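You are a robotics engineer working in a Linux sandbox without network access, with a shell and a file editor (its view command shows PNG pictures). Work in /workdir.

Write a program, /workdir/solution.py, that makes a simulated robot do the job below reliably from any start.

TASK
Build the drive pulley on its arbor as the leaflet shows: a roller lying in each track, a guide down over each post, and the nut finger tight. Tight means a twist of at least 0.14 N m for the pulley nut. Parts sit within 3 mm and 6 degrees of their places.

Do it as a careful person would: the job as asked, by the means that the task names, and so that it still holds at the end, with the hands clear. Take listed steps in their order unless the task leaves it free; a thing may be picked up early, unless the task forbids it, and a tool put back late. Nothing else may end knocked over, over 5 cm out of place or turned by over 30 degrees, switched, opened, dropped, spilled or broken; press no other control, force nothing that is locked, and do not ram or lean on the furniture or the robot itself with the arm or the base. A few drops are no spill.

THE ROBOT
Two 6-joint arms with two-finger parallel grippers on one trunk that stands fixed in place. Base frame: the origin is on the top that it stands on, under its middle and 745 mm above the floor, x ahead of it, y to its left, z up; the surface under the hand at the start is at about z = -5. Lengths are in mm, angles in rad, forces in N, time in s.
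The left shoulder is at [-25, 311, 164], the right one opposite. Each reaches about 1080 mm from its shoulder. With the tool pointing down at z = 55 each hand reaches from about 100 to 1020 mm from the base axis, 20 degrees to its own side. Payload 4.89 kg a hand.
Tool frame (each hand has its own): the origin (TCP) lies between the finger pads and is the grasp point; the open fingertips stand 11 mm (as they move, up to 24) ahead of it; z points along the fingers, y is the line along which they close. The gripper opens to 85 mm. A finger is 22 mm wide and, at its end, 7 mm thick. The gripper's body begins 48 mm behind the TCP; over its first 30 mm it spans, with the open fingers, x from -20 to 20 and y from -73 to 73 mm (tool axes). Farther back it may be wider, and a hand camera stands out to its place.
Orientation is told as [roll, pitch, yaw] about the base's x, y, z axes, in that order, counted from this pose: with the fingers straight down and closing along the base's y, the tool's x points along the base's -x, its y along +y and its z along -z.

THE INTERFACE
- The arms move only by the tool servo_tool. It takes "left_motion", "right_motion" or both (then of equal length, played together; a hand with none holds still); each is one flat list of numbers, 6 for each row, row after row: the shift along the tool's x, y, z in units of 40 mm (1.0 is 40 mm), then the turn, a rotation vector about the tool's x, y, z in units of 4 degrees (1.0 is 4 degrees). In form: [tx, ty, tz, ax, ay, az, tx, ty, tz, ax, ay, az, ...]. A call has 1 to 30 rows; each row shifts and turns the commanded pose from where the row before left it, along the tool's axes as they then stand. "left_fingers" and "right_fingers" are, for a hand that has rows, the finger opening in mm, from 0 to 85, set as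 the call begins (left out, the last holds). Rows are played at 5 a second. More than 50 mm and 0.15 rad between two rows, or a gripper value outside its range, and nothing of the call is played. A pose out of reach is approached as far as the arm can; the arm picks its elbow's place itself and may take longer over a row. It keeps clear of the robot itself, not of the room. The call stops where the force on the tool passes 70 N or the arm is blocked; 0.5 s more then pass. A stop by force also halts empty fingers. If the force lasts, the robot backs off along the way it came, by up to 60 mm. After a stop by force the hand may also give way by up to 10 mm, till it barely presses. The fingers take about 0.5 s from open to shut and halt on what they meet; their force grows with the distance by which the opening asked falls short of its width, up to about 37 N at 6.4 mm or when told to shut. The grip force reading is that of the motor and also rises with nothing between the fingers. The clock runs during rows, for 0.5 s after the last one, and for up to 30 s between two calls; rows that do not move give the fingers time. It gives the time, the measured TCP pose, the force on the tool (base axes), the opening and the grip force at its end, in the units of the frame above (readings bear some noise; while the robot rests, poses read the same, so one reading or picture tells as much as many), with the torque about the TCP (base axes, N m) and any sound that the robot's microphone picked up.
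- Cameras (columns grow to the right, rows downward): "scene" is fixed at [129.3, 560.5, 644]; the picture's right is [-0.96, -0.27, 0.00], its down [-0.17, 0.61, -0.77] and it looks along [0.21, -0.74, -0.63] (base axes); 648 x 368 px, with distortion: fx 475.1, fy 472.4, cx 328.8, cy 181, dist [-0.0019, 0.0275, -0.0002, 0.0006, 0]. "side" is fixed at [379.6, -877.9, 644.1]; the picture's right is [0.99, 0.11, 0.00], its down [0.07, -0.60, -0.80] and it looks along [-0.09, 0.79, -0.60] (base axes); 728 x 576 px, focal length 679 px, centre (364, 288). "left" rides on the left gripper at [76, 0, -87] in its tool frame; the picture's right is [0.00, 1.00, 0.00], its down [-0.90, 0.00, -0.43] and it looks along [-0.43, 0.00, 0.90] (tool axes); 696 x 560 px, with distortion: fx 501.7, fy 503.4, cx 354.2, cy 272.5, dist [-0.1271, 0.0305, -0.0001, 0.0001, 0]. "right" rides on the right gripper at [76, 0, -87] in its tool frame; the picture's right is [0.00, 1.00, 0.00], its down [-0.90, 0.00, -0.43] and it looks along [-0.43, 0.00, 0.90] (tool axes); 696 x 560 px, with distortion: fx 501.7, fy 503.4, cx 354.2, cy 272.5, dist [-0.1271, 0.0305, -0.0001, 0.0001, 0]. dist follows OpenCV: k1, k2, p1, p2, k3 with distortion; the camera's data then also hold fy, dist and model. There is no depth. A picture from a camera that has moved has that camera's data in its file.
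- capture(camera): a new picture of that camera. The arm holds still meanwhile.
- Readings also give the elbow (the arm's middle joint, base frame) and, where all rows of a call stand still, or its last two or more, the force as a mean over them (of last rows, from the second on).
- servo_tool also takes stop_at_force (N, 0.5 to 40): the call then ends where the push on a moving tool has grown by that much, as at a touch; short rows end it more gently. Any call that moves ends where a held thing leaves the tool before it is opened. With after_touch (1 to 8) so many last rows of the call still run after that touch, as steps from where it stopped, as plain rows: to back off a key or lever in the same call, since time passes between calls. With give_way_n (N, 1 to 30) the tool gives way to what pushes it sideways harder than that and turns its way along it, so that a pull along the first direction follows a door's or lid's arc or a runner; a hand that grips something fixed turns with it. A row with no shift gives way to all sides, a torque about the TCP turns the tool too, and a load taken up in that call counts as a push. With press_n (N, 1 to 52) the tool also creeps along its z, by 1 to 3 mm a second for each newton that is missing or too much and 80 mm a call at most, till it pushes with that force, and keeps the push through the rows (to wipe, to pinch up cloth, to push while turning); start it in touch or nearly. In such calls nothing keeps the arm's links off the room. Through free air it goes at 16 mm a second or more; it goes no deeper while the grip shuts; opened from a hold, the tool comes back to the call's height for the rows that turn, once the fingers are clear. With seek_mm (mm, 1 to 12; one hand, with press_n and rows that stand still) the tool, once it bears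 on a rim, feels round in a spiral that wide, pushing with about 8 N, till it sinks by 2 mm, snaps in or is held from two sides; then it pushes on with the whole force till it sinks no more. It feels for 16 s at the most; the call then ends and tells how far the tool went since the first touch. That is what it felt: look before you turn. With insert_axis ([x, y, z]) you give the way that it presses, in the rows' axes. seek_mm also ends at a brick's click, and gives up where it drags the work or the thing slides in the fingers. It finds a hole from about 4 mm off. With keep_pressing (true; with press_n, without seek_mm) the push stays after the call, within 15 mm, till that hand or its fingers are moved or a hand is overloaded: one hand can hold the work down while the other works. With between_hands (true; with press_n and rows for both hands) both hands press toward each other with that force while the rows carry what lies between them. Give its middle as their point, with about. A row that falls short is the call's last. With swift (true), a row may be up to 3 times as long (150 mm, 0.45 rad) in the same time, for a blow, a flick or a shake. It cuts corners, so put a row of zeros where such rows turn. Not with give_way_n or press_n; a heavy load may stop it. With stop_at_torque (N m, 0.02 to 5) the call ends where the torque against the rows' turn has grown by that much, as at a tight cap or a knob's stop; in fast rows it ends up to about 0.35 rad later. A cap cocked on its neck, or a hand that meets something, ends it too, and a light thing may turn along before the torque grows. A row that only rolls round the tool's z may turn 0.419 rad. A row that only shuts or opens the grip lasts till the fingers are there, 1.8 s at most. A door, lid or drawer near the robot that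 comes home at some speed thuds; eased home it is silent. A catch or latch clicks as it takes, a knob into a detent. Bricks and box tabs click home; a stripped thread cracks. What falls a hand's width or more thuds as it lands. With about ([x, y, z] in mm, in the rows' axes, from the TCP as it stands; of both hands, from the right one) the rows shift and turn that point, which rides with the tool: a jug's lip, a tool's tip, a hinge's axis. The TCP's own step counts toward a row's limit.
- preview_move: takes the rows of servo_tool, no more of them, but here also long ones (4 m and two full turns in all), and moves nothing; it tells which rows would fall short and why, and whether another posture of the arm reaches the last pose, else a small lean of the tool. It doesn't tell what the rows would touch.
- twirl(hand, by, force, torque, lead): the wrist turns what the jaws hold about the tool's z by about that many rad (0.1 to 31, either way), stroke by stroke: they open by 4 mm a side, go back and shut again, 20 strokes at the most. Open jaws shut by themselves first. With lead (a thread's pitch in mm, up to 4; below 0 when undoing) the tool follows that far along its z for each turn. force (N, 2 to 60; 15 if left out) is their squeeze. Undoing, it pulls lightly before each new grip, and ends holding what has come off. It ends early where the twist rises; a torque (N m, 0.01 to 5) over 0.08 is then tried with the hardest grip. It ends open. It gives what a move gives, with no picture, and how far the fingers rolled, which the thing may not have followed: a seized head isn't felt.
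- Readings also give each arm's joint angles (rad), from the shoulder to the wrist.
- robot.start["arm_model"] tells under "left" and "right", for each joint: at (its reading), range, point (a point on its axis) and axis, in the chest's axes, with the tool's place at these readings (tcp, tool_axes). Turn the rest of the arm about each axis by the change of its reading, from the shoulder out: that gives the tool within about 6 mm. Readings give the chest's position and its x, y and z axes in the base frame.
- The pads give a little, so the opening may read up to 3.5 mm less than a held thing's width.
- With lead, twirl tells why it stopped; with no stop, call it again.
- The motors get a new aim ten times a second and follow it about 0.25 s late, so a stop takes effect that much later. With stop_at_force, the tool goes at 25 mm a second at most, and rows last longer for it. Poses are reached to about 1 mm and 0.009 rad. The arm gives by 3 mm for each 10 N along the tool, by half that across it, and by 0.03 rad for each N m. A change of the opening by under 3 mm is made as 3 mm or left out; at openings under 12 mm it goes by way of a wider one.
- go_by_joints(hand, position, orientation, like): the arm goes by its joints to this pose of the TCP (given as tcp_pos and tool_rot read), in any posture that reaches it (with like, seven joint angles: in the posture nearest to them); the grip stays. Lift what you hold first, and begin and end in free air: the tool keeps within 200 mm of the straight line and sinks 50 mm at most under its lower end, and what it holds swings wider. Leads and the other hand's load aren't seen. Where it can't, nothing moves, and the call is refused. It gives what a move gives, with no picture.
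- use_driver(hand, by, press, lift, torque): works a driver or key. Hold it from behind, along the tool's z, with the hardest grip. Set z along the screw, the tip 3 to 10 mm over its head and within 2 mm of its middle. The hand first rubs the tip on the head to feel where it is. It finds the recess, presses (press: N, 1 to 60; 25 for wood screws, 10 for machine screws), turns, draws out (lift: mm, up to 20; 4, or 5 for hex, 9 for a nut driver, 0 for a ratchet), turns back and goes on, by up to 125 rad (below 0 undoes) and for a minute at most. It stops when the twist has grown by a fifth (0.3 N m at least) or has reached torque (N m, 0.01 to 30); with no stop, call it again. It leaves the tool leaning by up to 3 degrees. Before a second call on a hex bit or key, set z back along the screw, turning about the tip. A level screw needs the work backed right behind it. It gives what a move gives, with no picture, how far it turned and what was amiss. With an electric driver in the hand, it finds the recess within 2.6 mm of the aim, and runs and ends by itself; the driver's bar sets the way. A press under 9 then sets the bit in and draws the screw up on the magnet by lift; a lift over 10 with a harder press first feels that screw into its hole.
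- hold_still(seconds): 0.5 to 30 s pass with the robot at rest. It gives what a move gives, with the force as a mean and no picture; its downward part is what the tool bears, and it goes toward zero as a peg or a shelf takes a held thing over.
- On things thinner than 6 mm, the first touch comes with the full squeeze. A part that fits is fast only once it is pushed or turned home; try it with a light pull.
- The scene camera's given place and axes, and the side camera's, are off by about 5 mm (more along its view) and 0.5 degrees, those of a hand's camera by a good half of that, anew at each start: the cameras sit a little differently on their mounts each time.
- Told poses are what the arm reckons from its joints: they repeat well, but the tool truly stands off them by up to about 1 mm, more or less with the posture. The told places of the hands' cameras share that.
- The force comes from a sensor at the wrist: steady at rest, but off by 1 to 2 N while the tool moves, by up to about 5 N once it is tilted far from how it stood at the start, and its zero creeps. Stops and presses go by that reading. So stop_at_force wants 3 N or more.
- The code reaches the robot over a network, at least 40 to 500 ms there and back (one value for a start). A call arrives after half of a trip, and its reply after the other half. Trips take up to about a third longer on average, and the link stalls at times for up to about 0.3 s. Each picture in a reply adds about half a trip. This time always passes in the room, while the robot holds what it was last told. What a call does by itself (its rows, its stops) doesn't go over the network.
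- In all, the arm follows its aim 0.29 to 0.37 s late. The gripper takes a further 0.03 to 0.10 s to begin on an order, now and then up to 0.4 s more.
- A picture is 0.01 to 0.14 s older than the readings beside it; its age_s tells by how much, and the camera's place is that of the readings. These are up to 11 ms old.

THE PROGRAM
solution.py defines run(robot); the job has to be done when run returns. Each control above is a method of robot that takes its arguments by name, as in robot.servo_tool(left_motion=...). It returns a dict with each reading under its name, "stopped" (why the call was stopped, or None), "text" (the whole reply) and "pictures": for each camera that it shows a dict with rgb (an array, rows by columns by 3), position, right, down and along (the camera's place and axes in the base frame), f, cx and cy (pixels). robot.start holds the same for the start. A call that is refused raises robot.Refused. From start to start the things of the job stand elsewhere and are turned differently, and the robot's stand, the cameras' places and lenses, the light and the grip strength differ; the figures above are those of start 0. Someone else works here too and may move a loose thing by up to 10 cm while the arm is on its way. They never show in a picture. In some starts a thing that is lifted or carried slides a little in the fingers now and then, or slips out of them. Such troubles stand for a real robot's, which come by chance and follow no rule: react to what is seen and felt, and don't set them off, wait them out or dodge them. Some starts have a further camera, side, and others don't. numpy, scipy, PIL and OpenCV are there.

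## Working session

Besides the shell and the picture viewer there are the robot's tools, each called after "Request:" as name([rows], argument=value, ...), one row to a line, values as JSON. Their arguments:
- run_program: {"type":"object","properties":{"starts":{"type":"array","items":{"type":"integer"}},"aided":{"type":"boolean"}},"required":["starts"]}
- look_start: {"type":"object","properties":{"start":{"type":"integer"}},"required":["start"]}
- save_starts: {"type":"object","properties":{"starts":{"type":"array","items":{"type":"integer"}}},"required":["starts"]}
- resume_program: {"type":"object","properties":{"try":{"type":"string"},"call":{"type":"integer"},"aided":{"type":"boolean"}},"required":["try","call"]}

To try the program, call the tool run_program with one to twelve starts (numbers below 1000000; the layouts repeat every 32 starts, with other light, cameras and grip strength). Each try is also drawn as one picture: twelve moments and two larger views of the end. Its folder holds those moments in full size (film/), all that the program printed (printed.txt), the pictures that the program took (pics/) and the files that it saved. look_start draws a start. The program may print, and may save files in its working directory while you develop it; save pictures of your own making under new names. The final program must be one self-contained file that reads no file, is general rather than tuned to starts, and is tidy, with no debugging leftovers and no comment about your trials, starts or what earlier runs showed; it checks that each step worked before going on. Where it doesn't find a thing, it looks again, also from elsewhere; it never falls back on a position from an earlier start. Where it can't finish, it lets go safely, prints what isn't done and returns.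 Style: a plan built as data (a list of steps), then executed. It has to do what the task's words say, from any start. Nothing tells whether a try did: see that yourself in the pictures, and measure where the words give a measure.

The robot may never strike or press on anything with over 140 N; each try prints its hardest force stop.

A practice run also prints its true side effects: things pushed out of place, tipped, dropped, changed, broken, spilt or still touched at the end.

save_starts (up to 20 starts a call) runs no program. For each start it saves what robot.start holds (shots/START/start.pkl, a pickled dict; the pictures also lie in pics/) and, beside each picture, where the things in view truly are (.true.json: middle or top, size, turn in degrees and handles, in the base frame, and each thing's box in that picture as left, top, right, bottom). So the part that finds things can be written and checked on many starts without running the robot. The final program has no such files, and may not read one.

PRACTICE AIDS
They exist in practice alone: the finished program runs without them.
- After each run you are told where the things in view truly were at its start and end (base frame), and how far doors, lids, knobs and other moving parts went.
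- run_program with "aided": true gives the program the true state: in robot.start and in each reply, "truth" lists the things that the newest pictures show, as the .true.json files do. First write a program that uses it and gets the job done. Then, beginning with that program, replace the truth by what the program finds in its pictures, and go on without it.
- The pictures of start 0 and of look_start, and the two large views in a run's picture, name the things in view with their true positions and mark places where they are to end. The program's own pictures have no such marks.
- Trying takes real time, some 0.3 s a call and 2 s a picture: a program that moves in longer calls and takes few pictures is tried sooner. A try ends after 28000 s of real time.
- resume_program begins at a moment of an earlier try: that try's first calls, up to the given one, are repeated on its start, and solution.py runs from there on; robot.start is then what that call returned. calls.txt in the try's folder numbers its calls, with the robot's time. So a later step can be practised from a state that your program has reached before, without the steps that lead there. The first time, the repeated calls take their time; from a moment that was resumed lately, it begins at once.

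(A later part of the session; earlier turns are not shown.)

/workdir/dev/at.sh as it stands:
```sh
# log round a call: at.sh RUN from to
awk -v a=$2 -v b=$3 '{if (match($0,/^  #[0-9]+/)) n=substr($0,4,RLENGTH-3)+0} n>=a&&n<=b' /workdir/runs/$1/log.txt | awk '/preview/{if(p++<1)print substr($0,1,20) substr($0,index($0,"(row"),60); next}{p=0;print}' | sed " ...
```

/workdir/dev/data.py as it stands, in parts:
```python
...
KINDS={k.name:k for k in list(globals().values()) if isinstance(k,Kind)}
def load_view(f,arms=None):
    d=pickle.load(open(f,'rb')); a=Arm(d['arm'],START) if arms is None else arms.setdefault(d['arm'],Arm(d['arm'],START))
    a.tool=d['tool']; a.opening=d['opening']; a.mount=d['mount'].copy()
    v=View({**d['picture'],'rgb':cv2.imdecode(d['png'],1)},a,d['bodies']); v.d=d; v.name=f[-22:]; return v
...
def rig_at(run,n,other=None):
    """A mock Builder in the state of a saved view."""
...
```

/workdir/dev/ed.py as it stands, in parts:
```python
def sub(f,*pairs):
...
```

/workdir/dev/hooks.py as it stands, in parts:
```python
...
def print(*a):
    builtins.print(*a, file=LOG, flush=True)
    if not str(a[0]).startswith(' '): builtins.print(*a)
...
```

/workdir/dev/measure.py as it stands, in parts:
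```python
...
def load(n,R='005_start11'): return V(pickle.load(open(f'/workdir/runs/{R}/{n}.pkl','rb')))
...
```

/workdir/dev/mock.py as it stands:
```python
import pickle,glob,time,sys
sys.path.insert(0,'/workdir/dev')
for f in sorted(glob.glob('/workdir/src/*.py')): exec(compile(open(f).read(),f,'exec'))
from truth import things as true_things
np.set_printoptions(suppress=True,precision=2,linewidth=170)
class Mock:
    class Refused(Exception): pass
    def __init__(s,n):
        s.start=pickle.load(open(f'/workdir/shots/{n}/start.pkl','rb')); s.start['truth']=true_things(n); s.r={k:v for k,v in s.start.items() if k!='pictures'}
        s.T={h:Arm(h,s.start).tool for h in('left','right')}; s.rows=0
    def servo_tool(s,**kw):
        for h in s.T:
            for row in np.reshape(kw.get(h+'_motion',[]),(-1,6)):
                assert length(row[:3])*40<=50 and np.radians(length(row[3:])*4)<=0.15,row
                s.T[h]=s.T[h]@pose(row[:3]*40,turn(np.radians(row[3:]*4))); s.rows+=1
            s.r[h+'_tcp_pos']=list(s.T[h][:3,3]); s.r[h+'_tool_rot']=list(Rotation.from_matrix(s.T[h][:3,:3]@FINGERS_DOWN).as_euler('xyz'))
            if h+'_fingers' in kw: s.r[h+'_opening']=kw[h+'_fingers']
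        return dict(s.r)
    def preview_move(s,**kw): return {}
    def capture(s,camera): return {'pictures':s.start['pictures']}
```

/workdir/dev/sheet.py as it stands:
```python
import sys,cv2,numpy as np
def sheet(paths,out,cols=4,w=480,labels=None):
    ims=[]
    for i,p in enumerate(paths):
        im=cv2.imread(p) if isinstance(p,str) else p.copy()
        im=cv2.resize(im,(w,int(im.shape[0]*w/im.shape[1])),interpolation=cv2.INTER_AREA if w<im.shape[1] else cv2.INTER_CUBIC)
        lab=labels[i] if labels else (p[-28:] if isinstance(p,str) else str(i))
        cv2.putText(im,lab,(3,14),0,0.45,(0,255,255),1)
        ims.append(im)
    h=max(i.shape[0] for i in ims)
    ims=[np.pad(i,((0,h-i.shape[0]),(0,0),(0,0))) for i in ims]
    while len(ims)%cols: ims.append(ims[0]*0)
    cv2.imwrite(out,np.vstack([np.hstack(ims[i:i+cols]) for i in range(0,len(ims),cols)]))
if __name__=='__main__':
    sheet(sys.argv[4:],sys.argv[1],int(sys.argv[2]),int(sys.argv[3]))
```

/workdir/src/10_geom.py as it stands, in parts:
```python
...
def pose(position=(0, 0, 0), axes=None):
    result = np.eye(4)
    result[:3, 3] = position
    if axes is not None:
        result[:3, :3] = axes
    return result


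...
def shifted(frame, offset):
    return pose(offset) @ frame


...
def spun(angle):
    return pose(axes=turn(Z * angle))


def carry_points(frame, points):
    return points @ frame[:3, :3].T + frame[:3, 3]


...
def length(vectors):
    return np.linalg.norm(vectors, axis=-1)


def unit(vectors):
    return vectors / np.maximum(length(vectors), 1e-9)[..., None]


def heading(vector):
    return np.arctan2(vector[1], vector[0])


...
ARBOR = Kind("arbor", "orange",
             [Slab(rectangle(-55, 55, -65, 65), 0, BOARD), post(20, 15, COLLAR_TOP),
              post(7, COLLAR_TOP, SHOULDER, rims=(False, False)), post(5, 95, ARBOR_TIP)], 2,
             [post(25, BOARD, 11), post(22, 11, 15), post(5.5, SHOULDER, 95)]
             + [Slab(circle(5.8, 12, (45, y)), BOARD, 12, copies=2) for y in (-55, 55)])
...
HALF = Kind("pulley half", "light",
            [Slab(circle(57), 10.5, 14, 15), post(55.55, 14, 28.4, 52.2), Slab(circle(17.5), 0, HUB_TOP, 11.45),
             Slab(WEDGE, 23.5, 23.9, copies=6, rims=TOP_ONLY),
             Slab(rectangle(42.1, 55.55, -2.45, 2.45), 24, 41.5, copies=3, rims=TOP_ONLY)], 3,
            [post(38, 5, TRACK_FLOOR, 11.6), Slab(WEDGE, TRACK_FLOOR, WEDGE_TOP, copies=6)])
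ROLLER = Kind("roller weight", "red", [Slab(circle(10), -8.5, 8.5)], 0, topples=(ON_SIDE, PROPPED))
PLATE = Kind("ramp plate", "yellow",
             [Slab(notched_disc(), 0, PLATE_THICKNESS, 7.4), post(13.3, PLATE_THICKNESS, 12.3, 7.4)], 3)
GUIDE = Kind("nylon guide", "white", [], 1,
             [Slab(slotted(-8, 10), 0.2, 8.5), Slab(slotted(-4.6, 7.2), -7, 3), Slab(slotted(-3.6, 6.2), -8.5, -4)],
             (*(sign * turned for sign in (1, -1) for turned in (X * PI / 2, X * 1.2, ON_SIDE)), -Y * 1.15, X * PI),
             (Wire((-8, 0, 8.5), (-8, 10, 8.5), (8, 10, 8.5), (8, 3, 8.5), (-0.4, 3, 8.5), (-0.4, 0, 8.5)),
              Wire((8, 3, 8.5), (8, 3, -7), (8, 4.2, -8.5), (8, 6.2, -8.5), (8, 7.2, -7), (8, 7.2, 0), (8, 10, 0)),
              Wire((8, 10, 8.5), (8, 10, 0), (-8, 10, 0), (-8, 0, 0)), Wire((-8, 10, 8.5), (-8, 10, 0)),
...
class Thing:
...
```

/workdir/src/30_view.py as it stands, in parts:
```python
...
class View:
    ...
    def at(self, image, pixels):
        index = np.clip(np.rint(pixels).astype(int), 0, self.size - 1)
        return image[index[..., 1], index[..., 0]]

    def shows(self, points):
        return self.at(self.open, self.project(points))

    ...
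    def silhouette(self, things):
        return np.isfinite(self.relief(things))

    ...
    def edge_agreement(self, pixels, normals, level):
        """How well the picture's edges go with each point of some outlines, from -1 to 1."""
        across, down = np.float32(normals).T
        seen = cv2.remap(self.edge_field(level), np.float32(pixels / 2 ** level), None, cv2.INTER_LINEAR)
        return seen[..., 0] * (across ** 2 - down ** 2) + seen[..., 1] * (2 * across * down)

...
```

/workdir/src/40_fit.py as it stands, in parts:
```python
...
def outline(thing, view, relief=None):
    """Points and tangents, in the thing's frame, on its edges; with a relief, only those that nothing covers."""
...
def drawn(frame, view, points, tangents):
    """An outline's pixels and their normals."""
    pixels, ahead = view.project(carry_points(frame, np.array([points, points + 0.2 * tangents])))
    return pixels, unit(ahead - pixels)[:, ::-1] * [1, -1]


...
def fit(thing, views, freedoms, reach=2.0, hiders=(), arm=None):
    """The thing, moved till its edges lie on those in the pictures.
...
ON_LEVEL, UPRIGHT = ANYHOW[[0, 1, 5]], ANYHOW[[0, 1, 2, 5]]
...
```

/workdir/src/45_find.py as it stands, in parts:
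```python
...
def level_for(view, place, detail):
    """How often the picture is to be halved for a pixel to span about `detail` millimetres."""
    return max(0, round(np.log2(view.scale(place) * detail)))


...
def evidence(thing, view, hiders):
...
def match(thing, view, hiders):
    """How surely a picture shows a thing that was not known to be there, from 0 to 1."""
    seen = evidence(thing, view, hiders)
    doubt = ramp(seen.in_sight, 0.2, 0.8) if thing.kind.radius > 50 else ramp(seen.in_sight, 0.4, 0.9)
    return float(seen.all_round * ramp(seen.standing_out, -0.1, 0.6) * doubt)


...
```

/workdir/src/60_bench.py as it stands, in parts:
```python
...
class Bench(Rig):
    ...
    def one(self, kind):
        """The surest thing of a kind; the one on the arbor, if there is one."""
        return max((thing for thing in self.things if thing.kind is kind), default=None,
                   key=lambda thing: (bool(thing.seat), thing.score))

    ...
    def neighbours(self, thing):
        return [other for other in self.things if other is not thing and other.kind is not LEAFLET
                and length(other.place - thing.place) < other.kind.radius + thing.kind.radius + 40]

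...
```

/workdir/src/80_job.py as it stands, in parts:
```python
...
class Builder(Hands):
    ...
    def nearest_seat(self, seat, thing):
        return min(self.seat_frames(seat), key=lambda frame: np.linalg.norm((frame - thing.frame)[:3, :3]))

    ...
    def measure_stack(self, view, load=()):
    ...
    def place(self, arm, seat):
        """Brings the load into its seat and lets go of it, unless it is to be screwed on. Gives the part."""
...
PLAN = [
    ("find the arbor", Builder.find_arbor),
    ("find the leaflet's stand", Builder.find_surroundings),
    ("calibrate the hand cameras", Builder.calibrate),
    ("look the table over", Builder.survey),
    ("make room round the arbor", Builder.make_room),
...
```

View /tmp/a.png

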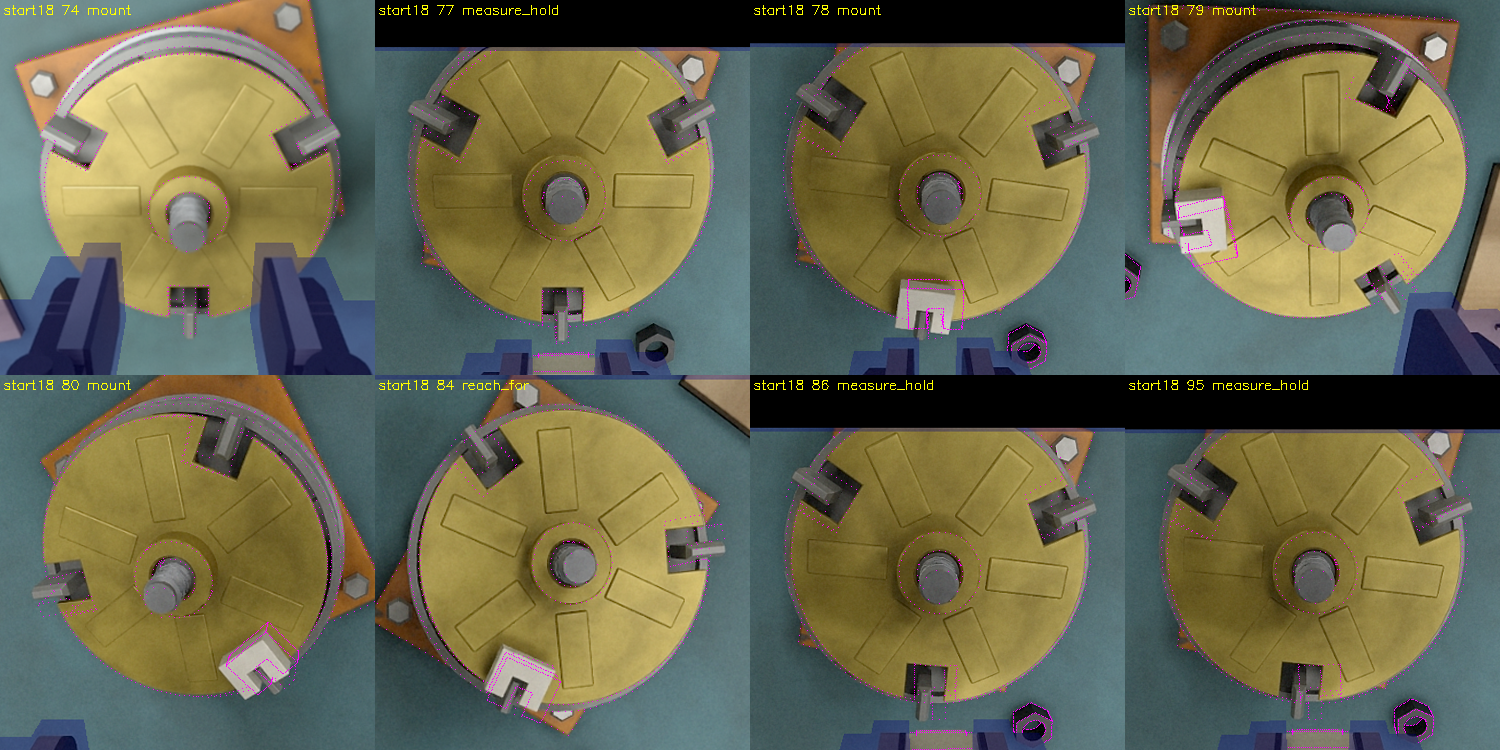

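```bash
cd /workdir; for r in runs/027_* runs/026_start1[03] runs/026_start21; do echo -n "$r: "; awk '/> calibrate/{match($0,/\[[^]]*\]/); s=substr($0,RSTART+1,RLENGTH-2); n=split(s,a," "); T=a[3]} /> mount.*ramp plate/{on=1} /> mount.*washer/{on=0} on&&/> sink/{s=$0; sub(/\].*/,"",s); n=split(s,a," "); printf " | s%s", a[n]} on&&/12.5\}/{p=1; next} on&&p&&/stop_at_force|press_n/{match($0,/\[[^]]*\]/); s=substr($0,RSTART+1,RLENGTH-2); split(s,a,","); printf " %s%.1f%s", (/press_n/?"P":""), a[3]-T-102.6, (/TOUCH/?"t":"")} on&&/view/{p=0} END{print ""}' $r/log.txt; done
```

```text
runs/027_start15:  | s8.42 | s11.52 | s10.42 | s-1.58 -2.1 | s-0.41 -1.9 | s2.22 4.4t P3.3 P1.2
runs/027_start16:  | s-1.1 -0.7 | s-0.33 -0.8 | s-1.44 -0.8 | s1.58
runs/027_start17:  | s-0.75 -0.5 | s-0.97 -0.1t | s-1.64 -0.2t | s0.1
runs/027_start18:  | s4.14 6.3t P4.7 P3.7 5.7t P3.8 P3.0 -1.8 | s13.74 | s13.54 | s13.74 | s13.54 | s13.64 | s13.64 | s13.84 | s13.54 | s13.54 | s13.18 | s13.08 | s13.08 | s13.18 | s13.08 | s12.98 | s13.08 | s13.18 | s13.08 | s13.2 | s13.3 | s13.5 | s13.5 | s13.2 | s13.1 | s13.2 | s13.2 | s13.3
runs/027_start19:  | s-0.85 -1.0t | s-0.76 -1.3 | s-1.32 -1.5 | s15.62 | s-1.58
runs/027_start22:  | s-2.12 -1.2 | s6.39 | s-1.21 -1.2 | s-0.99 -1.1 | s1.41
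runs/027_start23: 
runs/027_start26:  | s-1.03 -1.0 | s-1.14 -1.2 | s-0.41 -1.2 | s16.44 | s-3.76
runs/027_start27:  | s-1.24 -0.5t | s-0.36 -0.6 | s5.37 | s2.37 -1.0 | s15.81 | s1.51
runs/027_start29:  | s0.52 1.8t P0.5 | s1.6 1.5t P0.5 | s0.47 1.7t P0.7 | s20.18 | s3.18
runs/027_start31:  | s-1.1 -0.8 | s5.99 | s3.89 -1.1 | s-0.57 -1.1 | s1.82
runs/027_start8: 
runs/026_start10:  | s-1.6 -1.7 | s-2.31 -2.0 | s-1.54 -1.7 | s16.65 | s-0.05
runs/026_start13:  | s-1.29 -1.3 | s5.79 | s-2.31 -1.5 | s-1.82 -1.2 | s0.89
runs/026_start21:  | s-1.43 -1.1t | s-0.76 -1.2 | s-1.01 -1.4 | s1.79
```

```bash
cd /workdir; grep -n "bush" runs/027_start23/log.txt | tail -n +4 | cut -c1-200 | head -20; cd dev; cat > wh.py <<'E'
from data import *
# wh.py run word from: views that truly show a kind
r=sys.argv[1]; o=[]
for f in sorted(glob.glob(f'/workdir/runs/{r}/v*.pkl'))[int(sys.argv[3])-1:]:
    d=pickle.load(open(f,'rb'))
    for t in d['truth'] or []:
        if sys.argv[2] in t['name']: o.append(f[-7:-4]+d['arm'][0]+'%d'%length(np.array(t['centre'])-d['picture']['position'])); T=t
print(*o[:25]); print(T)
E
./py wh.py 027_start23 bush 35
```

```text
60: > survey cpu 37.8 arbor[311 -56  -3]0.76 leaflet[613 -23  -6]0.00 board[ 255 -247   -4]0.95 board[ 375 -248   -3]0.81 roller[ 462 -166    7]0.75 washer[ 373 -236   13]0.92 spacer[ 374 -186   13]0.
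73: > study cpu 4.5 washer[ 374 -239   13]0.96 guide[434 -39   6]0.84 spacer[ 371 -188   14]0.75 roller[ 415 -104    6]0.83 roller[ 462 -166    6]0.80 bush[ 338 -225    8]0.44
102: > study cpu 2.4 washer[ 374 -238   12]0.95 roller[ 416 -104    6]0.80 roller[ 171 -207    5]0.77 bush[ 340 -224    7]0.57
107: > locate steel bush [ 339.59 -224.13   16.74] up [-1.   -0.04 -0.02] 0.71
108: > reach_for cpu 2.6 steel bush [ 339.77 -224.08   16.96] moved [-0.17 -0.42  9.88] [-2.4 -0.4  0.4] foot 9.4 m 0.71 ('left', np.float64(21.7), 36, array([0., 0., 1.]))
124: > study cpu 1.7 plate[294 145  -3]0.84 bush[425  99  14]0.86 guide[433 -41   6]0.76
127: > locate steel bush [425.18  98.93  12.67] up [ 0.01 -0.    1.  ] 0.72
128: > reach_for cpu 1.8 steel bush [425.06  98.87  12.74] moved [ 0.38 -0.03 -1.02] [ 0.8 -0.7 -1.7] foot -1.0 m 0.72 ('left', np.float64(0.1), 36, True)
142: > sits cpu 0.1 steel bush False m 0.02 c 0.17 off [ 0.26 -0.35  0.  ]
173: > study cpu 2.6 half[125 180  -3]0.67 bush[149 339   8]0.35
180: > study cpu 1.6 bush[502  -7   8]0.39 nut[295 146   3]0.35
195: > study cpu 2.3 guide[433 -40   6]0.84 roller[ 462 -168    6]0.77 roller[ 415 -106    6]0.72 bush[502  -2   8]0.53
198: > study cpu 1.8 roller[ 413 -107    6]0.86 guide[433 -40   6]0.72 bush[500  -3  13]0.33
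201: > locate steel bush [500.69  -2.9   15.77] up [-0.93 -0.04  0.37] 0.43
202: > reach_for cpu 0.7 steel bush [499.52  -2.9   13.48] moved [0. 0. 0.] [0. 0. 0.] foot 0.4 m 0.43 None
205: > study cpu 4.7 washer[ 375 -238   12]0.94 bush[ 151 -338    8]0.38
248: > study cpu 3.6 guide[ 146 -371    5]0.83 roller[ 235 -387    6]0.81 bush[  67 -720    8]0.40
279: > study cpu 2.1 bush[ 143 -509    8]0.40 nut[  81 -778    6]0.38
282: > study cpu 0.9 bush[ 149 -498    8]0.34
285: > locate steel bush [ 149.1  -498.54    2.33] up [-1.   -0.03 -0.01] 0.06
035l360 036l326 037l398 038l348 039l548 040l326 041l534 042l571 043l654 044l602 045l616 046l465 047l523 048l243 049l446 050l345 051l463 052l286 053l243 054l200 055l420 056l541 057l377 058l531 059l373
{'name': 'steel bush', 'centre': [504.0, -3.0, 15.0], 'size': [22.0, 22.0, 34.0], 'yaw': -135.0, 'tilt': 127, 'foot_top_z': [-7.0, 38.0]}
```

```bash
cd /workdir/dev; python vk.py 027_start23 bush 60 375 48 52 53 54
```

```text
(no output)
```

View /tmp/a.png

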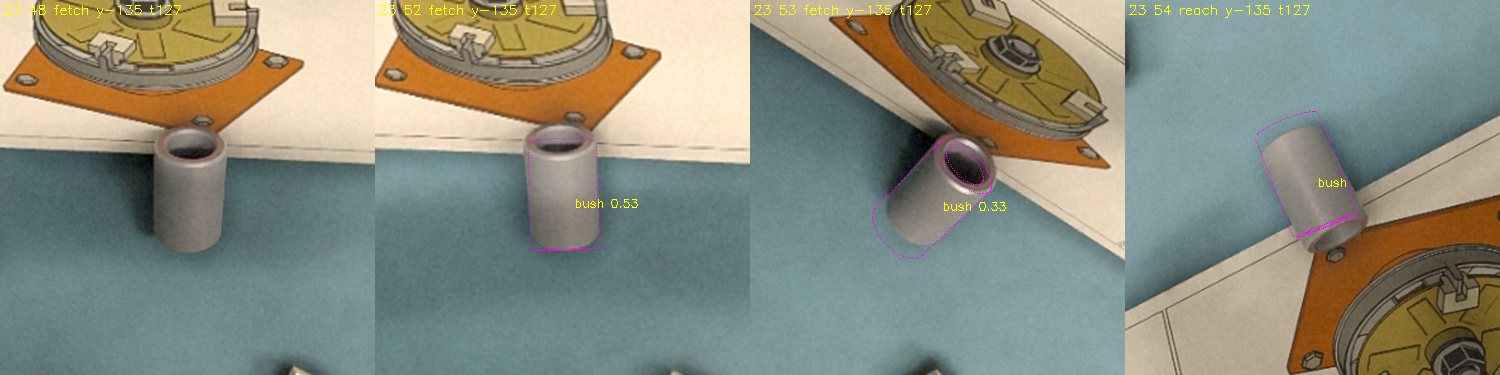

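```bash
cd /workdir; sh dev/at.sh 027_start22 130 142 230 | head -40; echo ...; sh dev/at.sh 027_start22 168 178 230 | head -40;  grep "^13[4-6] \|^17[2-4] " runs/027_start22/calls.txt | cut -c1-200
```

```text
  #130 right 30 {'saf': 5.0} [335.1, 104.3, 52.4] F [-0.4, 0.2, 0.2] o 37.7  
  #131 right 5 {'saf': 5.0} [335.4, 104.5, 51.4] F [-0.2, 0.6, 1.3] o 37.7  4 : TOUCH 
 > sink True off goal [0.   0.18 1.33]
  #132 right 3 {'right': 47.7} [335.4, 104.5, 51.3] F [0.0, 0.2, 0.9] o 48.0  
  #133 right 9  [335.1, 103.7, 137.3] F [0.0, 0.7, -0.1] o 48.0  
 > place
  view 34 right mount
 > measure_stack arbor [0.11 0.23 0.  ] -0.0
 > sits black spacer ring True m 0.93 c 0.83 off [0.   0.04 0.  ]
 > mount black spacer ring ==============================
  #136 right 18 {'right': 85.0} [-30.5, -296.1, 149.2] F [-0.7, 2.2, 0.9] o 84.7  18 : the arm was blocked (arm near the robot's body) 
! #136 v34 fetch:  18 : the arm was blocked (arm near the robot's body); the comma
  #138 right 4 {'right': 85.0} [-32.9, -302.0, 151.2] F [-0.3, 2.1, 0.5] o 84.7  
  view 35 right fetch
 > study
  #140 preview right(row 11: the arm would meet the other arm; short by 8.0 mm a
...
  #168 right 3 {'right': 32.1} [335.4, 104.3, 71.3] F [0.4, 1.1, 0.1] o 31.9  
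  #169 right 9  [335.2, 104.0, 156.8] F [0.5, 0.9, -0.3] o 31.9  
 > place
  view 40 right mount
 > measure_stack arbor [ 0.1  -0.05  0.  ] 0.0
 > sits steel bush True m 0.84 c 0.31 off [-0.05 -0.25  0.  ]
 > mount steel bush ==============================
  #172 left 6  [462.9, 444.5, 351.0] F [0.2, 0.5, -0.3] o 85.2  
  #174 right 8 {'right': 85.0} [256.1, 273.3, 138.4] F [-1.3, 0.8, -1.0] o 84.7  8 : the arm was blocked (arm near the other arm) 
! #174 v40 fetch:  8 : the arm was blocked (arm near the other arm); the commanded 
  #175 preview right(row 2: the arm would meet the other arm; short by 8.0 mm an
  #177 right 30  [348.1, -706.5, 343.0] F [0.1, 1.0, 0.7] o 84.7  
  #178 right 2  [322.1, -725.6, 351.1] F [0.0, 1.6, 0.8] o 84.7  
134 262.5 s capture
135 263.1 s preview_move
136 267.3 s servo_tool
172 328.4 s servo_tool
173 328.7 s preview_move
174 330.9 s servo_tool
```

```bash
cd /workdir; sh dev/at.sh 027_start8 140 200 190 | grep -v "^ > take\|^ > fetch\|^ > place\|measure_stack" | head -90; sh dev/at.sh 027_start27 254 264 190
```

```text
  #141 left 7 {'left': 85.0} [306.0, -69.0, 133.0] F [-0.2, 0.4, 1.9] o 85.3  
  view 35 left fetch
 > study half[216  68  -6]0.65 roller[380 -44   3]0.85 spacer[304 -35  -6]0.63
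  #144 left 7 {'left': 85.0} [304.4, -19.7, 87.3] F [-0.2, 0.2, 0.4] o 85.3  
  view 36 left reach_for
 > locate black spacer ring [304.12 -34.99   0.11] up [-0.22 -0.15  0.96] 0.83
  #147 left 5 {'left': 52.0} [320.6, -24.2, 71.3] F [-0.6, -0.4, 0.1] o 51.8  
  view 37 left reach_for
 > locate black spacer ring [304.13 -34.98   0.02] up [-0.22 -0.15  0.96] 0.84
 > reach_for black spacer ring [304.13 -34.98   0.02] moved [-0.2  -0.28  6.01] [-9.1 12.7 -3.2] foot 0.8 m 0.84 ('left', (1.2), 52, True)
  #150 left 3 {'left': 52.0} [315.4, -27.2, 50.9] F [0.6, -0.2, 0.8] o 51.8  
  #151 left 12 {'saf': 5.0} [309.2, -31.6, 21.4] F [-1.9, 0.2, 1.9] o 51.8  11 : TOUCH 
  #152 left 3  [309.6, -31.0, 23.4] F [-0.4, 0.4, 0.2] o 51.8  
  #153 left 3 {'left': 31.0} [309.8, -30.9, 23.7] F [1.0, 0.5, 1.7] o 31.3  
  #154 left 3 {'left': 52.0} [309.8, -30.8, 23.7] F [0.3, 0.3, 0.5] o 51.8  
  #155 left 6  [321.0, -23.7, 72.1] F [0.0, 0.1, -0.3] o 51.8  
! #155 v37 take: the fingers missed the black spacer ring
  #157 left 6 {'left': 85.0} [245.6, -47.6, 117.4] F [0.4, -0.6, 0.4] o 85.3  
  view 38 left mount
 > sits black spacer ring False m 0.43 c 0.00 off [-0.66  0.95  0.  ]
  #160 left 7 {'left': 85.0} [304.1, -66.3, 138.2] F [-0.3, 0.9, 0.9] o 85.3  
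  view 39 left fetch
 > study half[216  68  -6]0.71 roller[380 -43   3]0.87 spacer[305 -34  -6]0.64
  #163 left 7 {'left': 85.0} [304.9, -19.2, 87.0] F [0.2, -1.0, 0.7] o 85.3  
  view 40 left reach_for
 > locate black spacer ring [305.13 -34.85   0.27] up [-0.22 -0.12  0.97] 0.82
  #166 left 8 {'left': 52.0} [321.0, -24.8, 71.0] F [-0.5, -0.1, 0.4] o 51.8  
  view 41 left reach_for
 > locate black spacer ring [305.1  -34.8    0.13] up [-0.23 -0.12  0.97] 0.85
 > reach_for black spacer ring [305.1  -34.8    0.13] moved [ 0.31 -0.42  6.28] [-7.6 12.5  6.3] foot 1.3 m 0.85 ('left', (1.2), 52, True)
  #169 left 3 {'left': 52.0} [316.1, -26.9, 51.5] F [0.0, 0.0, 0.2] o 51.8  
  #170 left 12 {'saf': 5.0} [309.0, -31.9, 21.0] F [0.0, 0.4, 1.2] o 51.8  11 : TOUCH 
  #171 left 3  [309.8, -31.9, 23.5] F [0.2, 0.4, -0.3] o 51.8  
  #172 left 3 {'left': 31.0} [309.8, -31.7, 24.0] F [-0.4, 0.8, 2.0] o 31.3  
  #173 left 3 {'left': 52.0} [309.8, -31.7, 23.0] F [-0.3, -0.1, 0.7] o 52.6  
  #174 left 6  [320.1, -24.6, 71.4] F [-1.0, -0.1, -0.4] o 52.6  
! #174 v41 take: the fingers missed the black spacer ring
  #176 left 10 {'left': 85.0} [246.0, -47.5, 117.6] F [0.6, -0.2, 0.6] o 85.3  
  view 42 left mount
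 > sits black spacer ring False m 0.42 c 0.00 off [-0.73  0.88  0.  ]
  #179 left 7 {'left': 85.0} [305.8, -65.4, 138.6] F [-0.1, 0.6, 1.1] o 85.3  
  view 43 left fetch
 > study half[216  68  -6]0.72 roller[381 -43   3]0.87 spacer[307 -34  -6]0.66
  #182 left 7 {'left': 85.0} [307.3, -18.1, 86.9] F [0.1, -0.8, 0.8] o 85.3  
  view 44 left reach_for
 > locate black spacer ring [306.68 -33.89   0.28] up [-0.19 -0.13  0.97] 0.85
  #185 left 8 {'left': 52.0} [321.1, -25.8, 71.1] F [-0.3, 0.3, 0.7] o 51.8  
  view 45 left reach_for
 > locate black spacer ring [306.83 -33.98  -0.21] up [-0.2  -0.14  0.97] 0.85
 > reach_for black spacer ring [306.84 -33.97  -0.19] moved [-0.29 -0.39  5.94] [-8.  11.8 -3.9] foot 1.1 m 0.85 ('left', (1.2), 52, True)
  #188 left 3 {'left': 52.0} [318.3, -27.1, 51.4] F [-0.1, -0.8, 0.4] o 51.8  
  #189 left 12 {'saf': 5.0} [311.3, -31.3, 18.7] F [-0.7, 0.0, 1.5] o 51.8  12 : TOUCH 
  #190 left 3  [312.3, -30.7, 20.9] F [-0.2, 0.3, 0.5] o 51.8  
  #191 left 3 {'left': 31.0} [312.4, -30.7, 21.0] F [-0.3, 0.1, 0.7] o 37.4  
  #192 left 3  [312.1, -30.6, 51.2] F [0.2, 0.1, -0.5] o 37.4  
  #194 left 15  [244.7, -62.4, 130.2] F [0.7, 0.0, 0.0] o 37.4  
  view 46 left measure_hold
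 > measure_hold [-0.29 -0.11 -0.  ] [-0.  -0.   0.2]
  #196 left 1  [244.8, -61.8, 126.6] F [0.5, -0.6, 0.6] o 37.4  
  #197 left 30 {'saf': 5.0} [244.7, -61.6, 87.8] F [0.1, -0.1, 0.4] o 37.4  
  #198 left 30 {'saf': 5.0} [244.3, -62.1, 48.8] F [-0.3, 0.2, 1.0] o 37.4  
  #199 left 5 {'saf': 5.0} [246.1, -61.4, 49.9] F [4.7, 6.4, 7.8] o 32.0  4 : TOUCH 
! #199 v46 sink: the black spacer ring slipped out of the fingers
  #200 left 3 {'left': 32.0} [246.4, -61.1, 50.0] F [6.5, 5.0, 6.6] o 31.0  
  #255 right 10 {'right': 31.0} [235.1, -148.8, 80.8] F [-0.5, 0.0, -0.6] o 31.2  
  view 57 right reach_for
 > locate roller weight [ 231.33 -150.04    3.94] up [-1.    0.05 -0.02] 0.83
 > reach_for roller weight [ 231.3  -149.84    3.97] moved [-0.08  0.28  0.55] [-0.8  2.9  0.7] foot 0.4 m 0.83 ('right', (0.4), 31, True)
  #258 right 3 {'right': 31.0} [237.8, -147.5, 60.9] F [-0.6, -0.6, -0.1] o 31.2  
  #259 right 10 {'saf': 5.0} [236.4, -148.6, 31.0] F [-0.5, -0.1, 0.0] o 31.2  
  #260 right 3 {'right': 10.0} [236.4, -148.6, 30.9] F [-0.6, 0.0, 0.0] o 10.0  
  #261 right 3 {'right': 31.0} [236.4, -148.6, 30.9] F [-0.4, -0.2, 0.1] o 31.2  
  #262 right 6  [238.8, -147.8, 81.2] F [0.1, -0.1, -0.6] o 31.2  
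! #262 v57 take: the fingers missed the roller weight
  #264 right 7 {'right': 85.0} [200.7, -149.5, 142.5] F [-0.4, -1.4, 0.6] o 85.2  
  view 58 right fetch
 > study roller[ 285 -167    3]0.84 roller[ 353 -217   11]0.76 guide[ 149 -202    3]0.70
```

```bash
cd /workdir/dev; cat > cal2.py <<'E'
from data import *
rng=np.random.default_rng(0)
seqs=[(7,3,1),(14,7,3,1),(14,7,3,3,1),(20,10,5,2,1)]
for r in sys.argv[1:]:
    arms={}; vs=[]
    for f in sorted(glob.glob(f'/workdir/runs/{r}/v0[012]*.pkl')):
        if pickle.load(open(f,'rb'))['tag']=='calibrate': vs.append(load_view(f,arms))
    tz=[t['foot_top_z'][0] for v in vs for t in v.d['truth'] if 'board' in t['name'] or 'leaflet' in t['name']]
    for name,arm in arms.items():
        views=[v for v in vs if v.arm is arm]; out=[r,name[0],tz[:1],views[0].d['things'][0][1][:3,3].round()]
        for seq in seqs:
            out.append('|')
            for k in range(3):
                arm.mount=np.zeros(6)
                m=Thing(ARBOR,shifted(views[0].d['things'][0][1],rng.normal(size=3)*[3,3,4]*(k>0)))
                for reach in seq: m=fit(m,views,UPRIGHT,reach,arm=arm)
                out+=['%.1f/%2.0f'%(m.place[2],100*np.median([evidence(m,v,[]).all_round for v in views]))]
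        print(*out,flush=True)
E
(./py cal2.py 027_start15 027_start22 > /tmp/1.txt &  ./py cal2.py 027_start29 027_start8 > /tmp/2.txt; wait); cat /tmp/1.txt /tmp/2.txt
```

```text
027_start15 l [-9.0] [284. -62.  -8.] | -6.9/47 -4.5/24 -5.0/21 | -9.7/87 -9.7/87 -9.7/87 | -9.7/87 -9.7/87 -9.7/87 | -9.7/87 -9.7/87 -9.7/87
027_start15 r [-9.0] [285. -62.  -7.] | -9.8/88 -6.4/38 -9.8/88 | -9.8/88 -9.8/88 -9.8/88 | -9.8/88 -9.8/88 -9.8/88 | -9.8/88 -9.8/88 -9.8/88
027_start22 l [-2.0] [340. 103.  -4.] | -5.5/19 3.2/43 -5.0/34 | -2.5/87 -2.5/87 0.8/17 | -2.5/87 -2.5/87 -2.5/87 | -2.5/87 -2.5/87 -2.5/87
027_start22 r [-2.0] [340. 103.  -4.] | -2.0/85 -2.0/85 0.6/81 | -2.0/85 -2.0/85 -2.0/85 | -2.0/85 -2.0/85 -2.0/85 | -2.0/85 -2.0/85 -2.0/85
027_start29 l [-8.0] [ 350. -127.   -5.] | -11.9/86 -9.4/87 -5.5/28 | -9.4/87 -9.4/87 -9.4/87 | -9.4/87 -9.4/87 -9.4/87 | -9.4/87 -9.4/87 -9.4/87
027_start29 r [-8.0] [ 349. -131.  -12.] | -9.0/86 -9.0/86 -9.0/86 | -9.0/86 -9.0/86 -9.0/86 | -9.0/86 -9.0/86 -9.0/86 | -9.0/86 -9.0/86 -9.0/86
027_start8 l [-7.0] [246. -65.  -7.] | -7.4/83 -7.4/83 -7.4/83 | -7.4/83 -7.4/83 -7.4/83 | -7.4/83 -7.4/83 -7.4/83 | -7.4/83 -7.4/83 -7.4/83
027_start8 r [-7.0] [245. -63.  -7.] | -7.7/84 -7.7/84 -7.7/84 | -7.7/84 -7.7/84 -7.7/84 | -7.7/84 -7.7/84 -7.7/84 | -7.7/84 -7.7/84 -7.7/84
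```

```bash
cd /workdir/dev; grep -n "calibrated" ../src/*.py | cut -c1-150; cat ed.py; cat > p1.py <<'E'
from ed import sub
sub('60','''            for reach in (7, 3, 1):
''','''            for reach in (20, 10, 5, 3, 1):
''','''np.median([match(measured, view, []) for view in views]) < 0.4''','''np.median([evidence(measured, view, []).all_round for view in views]) < 0.62''')
sub('45','''def find_leaflet(''','''def spun_to_match(thing, view, hiders):
    """The frame of a thing that may have turned on the arbor, as its spoke-like edges show it."""
    points, tangents = outline(thing, view)
    spokes = abs(np.sum(unit(points * [1, 1, 0]) * tangents, 1)) > 0.5
    relief, level = view.relief(hiders), level_for(view, thing.place, 0.8)

    def merit(angle):
        frame = thing.frame @ spun(angle)
        pixels, normals = drawn(frame, view, points[spokes], tangents[spokes])
        shown = view.at(relief, pixels) < carry_points(frame, points[spokes])[:, 2] + 1.5
        return (np.sum(view.edge_agreement(pixels[None], normals, level) * shown) + 8) * (1 - 0.3 * abs(angle) ** 0.5)

    return thing.frame @ spun(max(np.arange(-52, 53) * 0.02, key=merit))


def find_leaflet(''')
E
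./py p1.py; cat > yw.py <<'E'
from data import *
rng=np.random.default_rng(0); R=[]
for r in sys.argv[2:]:
    for f in sorted(glob.glob(f'/workdir/runs/{r}/v*.pkl')):
        d=pickle.load(open(f,'rb'))
        if d['tag'] not in('mount','measure_hold','clear_away') or not any(k=='pulley half' and s for k,F,s in d['things']): continue
        hasplate=any(k=='ramp plate' and s for k,F,s in d['things'])
        if not hasplate and rng.random()<0.7: continue
        v=load_view(f); th=[Thing(KINDS[k],F,0,s) for k,F,s in d['things'] if s or k=='arbor']
        if not v.shows(th[0].place+60*Z) or length(v.eye-th[0].place)>350: continue
        if d['load']: th.append(Thing(KINDS[d['load'][0]],v.tool@d['load'][1]))
        for t in th:
            tr=[x for x in d['truth'] if x['name']==t.kind.name]
            if t.kind in(HALF,PLATE) and t.seat and tr:
                others=[o for o in th if o is not t]; e=lambda F:(np.degrees(heading(F[:3,0]))-tr[0]['yaw']-30+60)%120-60
                es=[e(t.frame)]
                for a in (0,rng.choice([-.12,.12]),rng.uniform(-.45,.45)):
                    u=Thing(t.kind,t.frame@spun(a)); u.frame=spun_to_match(u,v,others)
                    for reach in (4,1.2): u.frame = fit(u, [v], ON_LEVEL * [0.1, 0.1, 0, 0, 0, 0.1 * reach], reach, others).frame
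                    es.append(e(u.frame))
                R.append((r,f[-7:-4],t.kind.name,sum(bool(o.seat) for o in th),*es))
pickle.dump(R,open(sys.argv[1],'wb'))
E
time (./py yw.py /tmp/1.pkl 027_start1{5,6,7,8,9} 027_start22 & ./py yw.py /tmp/2.pkl 027_start2{6,7,9} 027_start31 026_start1{0,3}; wait); cat > yw2.py <<'E'
import pickle,numpy as np
np.set_printoptions(suppress=True,precision=1,linewidth=170)
R=pickle.load(open('/tmp/1.pkl','rb'))+pickle.load(open('/tmp/2.pkl','rb'))
for k in('pulley half','ramp plate'):
  for lo,hi in((0,9),(10,10),(11,11),(12,12),(13,20)):
    A=np.abs([r[4:] for r in R if r[2]==k and lo<=r[3]<=hi])
    if len(A): print(k,lo,len(A),np.median(A,0),(A>2).sum(0))
for r in R:
    if max(map(abs,r[5:]))>2 and r[3]<13: print(*r[:4],np.array(r[4:]))
E
./py yw2.py
```

```text
../src/50_rig.py:48:        self.calibrated = {}
../src/50_rig.py:233:        for arm in arms or self.calibrated or self.arms:
../src/60_bench.py:83:            if not self.calibrated:
../src/60_bench.py:85:            self.calibrated[arm] = measured.place - arbor.place
../src/60_bench.py:86:        if not self.calibrated:
../src/60_bench.py:87:            raise Setback("the hand cameras could not be calibrated on the arbor")
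../src/70_hands.py:121:        grasps = [grasp for arm in self.calibrated for sort in (fitting_grasps, shifting_grasps)
def sub(f,*pairs):
    import glob
    f=glob.glob('/workdir/src/%s*'%f)[0] if f[0].isdigit() else f
    s=open(f).read()
    for a,b in zip(pairs[::2],pairs[1::2]):
        if isinstance(a,tuple):
            i=s.index(a[0]); j=s.index(a[1],i) if a[1] else len(s); s=s[:i]+b+s[j:]
        else:
            assert a in s,(f,a); s=s.replace(a,b)
    open(f,'w').write(s)
pulley half 0 66 [0.3 0.3 0.3 0.3] [0 0 1 0]
pulley half 10 33 [0.5 0.3 0.3 0.3] [6 2 2 4]
pulley half 11 28 [0.2 0.2 0.2 0.2] [4 2 2 2]
pulley half 12 27 [0.3 0.4 0.4 0.4] [0 4 6 5]
pulley half 13 66 [0.4 0.5 0.8 0.9] [ 0 11 18 19]
ramp plate 10 33 [0.5 0.3 0.3 0.3] [10  2  2  2]
ramp plate 11 28 [0.3 0.3 0.3 0.3] [3 2 2 1]
ramp plate 12 27 [0.4 0.4 0.4 0.4] [4 4 4 5]
ramp plate 13 66 [0.8 6.8 6.8 7.7] [ 9 66 66 64]
027_start15 126 pulley half 10 [ 0.3 -2.2  9.5 -2.2]
027_start15 126 ramp plate 10 [0.  4.4 4.4 4.4]
027_start15 127 pulley half 11 [1.7 3.5 3.5 3.5]
027_start15 127 ramp plate 11 [-0.4 11.  10.2 10.3]
027_start15 138 pulley half 11 [3.5 6.9 6.9 6.9]
027_start15 139 ramp plate 12 [ -2.4  55.8 -11.4  55.8]
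027_start15 144 pulley half 12 [0.2 2.6 2.6 2.6]
027_start15 148 pulley half 12 [  2.  -13.2 -13.2 -13.2]
027_start15 148 ramp plate 12 [ 0.5 -8.3 -8.3 -8.2]
027_start15 194 pulley half 12 [ 1.7 -5.3 -5.3 -5.3]
027_start15 194 ramp plate 12 [ 2.1 -6.1 -6.1 -6.1]
027_start17 090 pulley half 12 [-0.3 -3.7 -3.7 -3.7]
027_start18 095 pulley half 10 [5.9 4.  4.  4.1]
027_start18 104 pulley half 10 [6.1 0.3 0.3 5.4]
027_start19 082 ramp plate 12 [-0.4 -0.9 -0.9 26.7]
027_start22 095 pulley half 12 [-0.3  0.6  2.5  0.6]
027_start26 081 pulley half 10 [ 0.1 -0.  -0.   6. ]
027_start29 048 pulley half 3 [-0.1  0.9 -3.3  1.7]
027_start29 084 ramp plate 10 [ 2.6 -3.6 -3.6 -3.6]
027_start29 092 ramp plate 11 [ 0.7 -2.1 -2.1  1.2]
027_start29 093 ramp plate 12 [-0.1  6.2  6.2  1.3]
027_start31 084 pulley half 12 [0.4 1.8 1.8 2.9]
027_start31 084 ramp plate 12 [ 0.8  0.3  0.3 26.7]
026_start13 163 pulley half 12 [-0.2 -0.4  5.4 -0.4]
real	0m51.807s
user	1m39.763s
sys	0m0.598s
```

```bash
cd /workdir/dev; cat > p2.py <<'E'
from ed import sub
sub('45',('def spun_to_match(','def find_leaflet('),'''def likeliest_spin(things, pivot, view, hiders):
    """The motion by which some things have turned together about an upright, as their spoke-like edges show."""
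    relief, edges = view.relief(things), []
    for thing in things:
        points, tangents = outline(thing, view, relief)
        edges.append((carry_points(thing.frame, points) - pivot, tangents @ thing.frame[:3, :3].T))
    points, tangents = map(np.vstack, zip(*edges))
    spokes = abs(np.sum(unit(points * [1, 1, 0]) * tangents, 1)) > 0.5
    free, level = ~view.silhouette(hiders), level_for(view, pivot, 0.8)

    def merit(angle):
        pixels, normals = drawn(pose(pivot) @ spun(angle), view, points[spokes], tangents[spokes])
        agreement = view.edge_agreement(pixels[None], normals, level) * view.at(free, pixels)
        return (agreement.sum() + 8) * (1 - 0.3 * abs(angle) ** 0.5)

    return pose(pivot) @ spun(max(np.arange(-52, 53) * 0.02, key=merit) if spokes.any() else 0) @ pose(-pivot)


''')
sub('80',('    def measure_stack(','    def place('),'''    def measure_stack(self, view, load=()):
        """Brings what is known of the arbor, and of the pulley that is free to turn on it, up to date."""
        pulley = [thing for thing in self.stack if thing.kind in (HALF, ROLLER, PLATE, GUIDE)]
        spin = likeliest_spin(pulley, pulley[0].place, view, load) if pulley else None
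        for thing in pulley:
            thing.frame = spin @ thing.frame
        for thing in self.stack:
            if thing.kind in (ARBOR, HALF, PLATE):
                others = self.neighbours(thing) + list(load)
                for reach in (1.5,) if thing.kind is ARBOR else (3, 1.2):
                    thing.frame = fit(thing, [view], ON_LEVEL * [0.1, 0.1, 0, 0, 0, 0.06], reach, others).frame
            else:
                thing.frame = self.nearest_seat(thing.seat, thing)

''')
E
./py p2.py; cat >> data.py <<'E'
SEATS=[s[2] for s in PLAN if len(s)>2]
def stack_at(run,n):
    b,arm,v=rig_at(run,n); k=0
    for t in b.things:
        if t.seat: t.seat=SEATS[k]; k+=1
    load=[Thing(KINDS[v.d['load'][0]],v.tool@v.d['load'][1])] if v.d['load'] else []
    return b,v,load
E
cat > yw.py <<'E'
from data import *
rng=np.random.default_rng(0); R=[]
for r in sys.argv[2:]:
    for f in sorted(glob.glob(f'/workdir/runs/{r}/v*.pkl')):
        d=pickle.load(open(f,'rb'))
        if d['tag'] not in('mount','measure_hold','clear_away') or not any(k=='pulley half' and s for k,F,s in d['things']): continue
        hasplate=any(k=='ramp plate' and s for k,F,s in d['things'])
        if not hasplate and rng.random()<0.7: continue
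        b,v,load=stack_at(r,int(f[-7:-4])); th=b.stack
        if not v.shows(th[0].place+60*Z) or length(v.eye-th[0].place)>350: continue
        F0=[t.frame.copy() for t in th]; c=b.one(HALF).place.copy(); E=[F0]
        for a in (0,rng.choice([-.12,.12]),rng.uniform(-.45,.45)):
            for t,F in zip(th,F0): t.frame=F if t.kind is ARBOR else pose(c)@spun(a)@pose(-c)@F
            b.measure_stack(v,load); E.append([t.frame for t in th])
        for i,t in enumerate(th):
            tr=[x for x in d['truth'] if x['name']==t.kind.name]
            if t.kind in(HALF,PLATE) and tr:
                R.append((r,f[-7:-4],t.kind.name,len(th)-1,*[(np.degrees(heading(F[i][:3,0]))-tr[0]['yaw']-30+60)%120-60 for F in E]))
pickle.dump(R,open(sys.argv[1],'wb'))
E
time (./py yw.py /tmp/1.pkl 027_start1{6,7,8,9} 027_start22 026_start21 & ./py yw.py /tmp/2.pkl 027_start2{6,7,9} 027_start31 026_start1{0,3}; wait); ./py yw2.py
```

```text
pulley half 0 79 [0.3 0.3 0.3 0.3] [2 2 2 2]
pulley half 10 33 [0.4 0.3 0.3 0.3] [6 5 5 5]
pulley half 11 28 [0.2 0.3 0.3 0.2] [3 0 0 0]
pulley half 12 26 [0.3 0.3 0.4 0.4] [0 0 0 0]
pulley half 13 70 [0.4 0.4 0.4 0.4] [0 3 2 2]
ramp plate 10 33 [0.4 0.2 0.2 0.2] [9 2 2 2]
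ramp plate 11 28 [0.3 0.3 0.3 0.2] [3 0 0 0]
ramp plate 12 26 [0.4 0.4 0.4 0.4] [1 0 0 0]
ramp plate 13 70 [0.9 0.7 0.8 0.8] [10  9  7 10]
027_start18 097 pulley half 10 [ 8.1 -3.2 -3.2 -3.3]
027_start18 104 pulley half 10 [ 6.1 -5.4 -5.4 -5.5]
027_start29 047 pulley half 3 [0.5 7.5 7.5 7.1]
027_start29 082 pulley half 9 [ 0.9 -2.9 -2.9 -2.7]
027_start29 083 pulley half 10 [ 1.7 -4.2 -4.2 -4.1]
027_start29 083 ramp plate 10 [ 0.7 -4.7 -4.7 -4.7]
027_start29 084 pulley half 10 [ 1.2 -5.8 -5.8 -5.1]
027_start29 084 ramp plate 10 [ 2.6 -4.2 -4.2 -3.6]
027_start29 085 pulley half 10 [ 0.9 -4.7 -4.7 -4.7]
real	1m7.628s
user	2m3.927s
sys	0m0.607s
```

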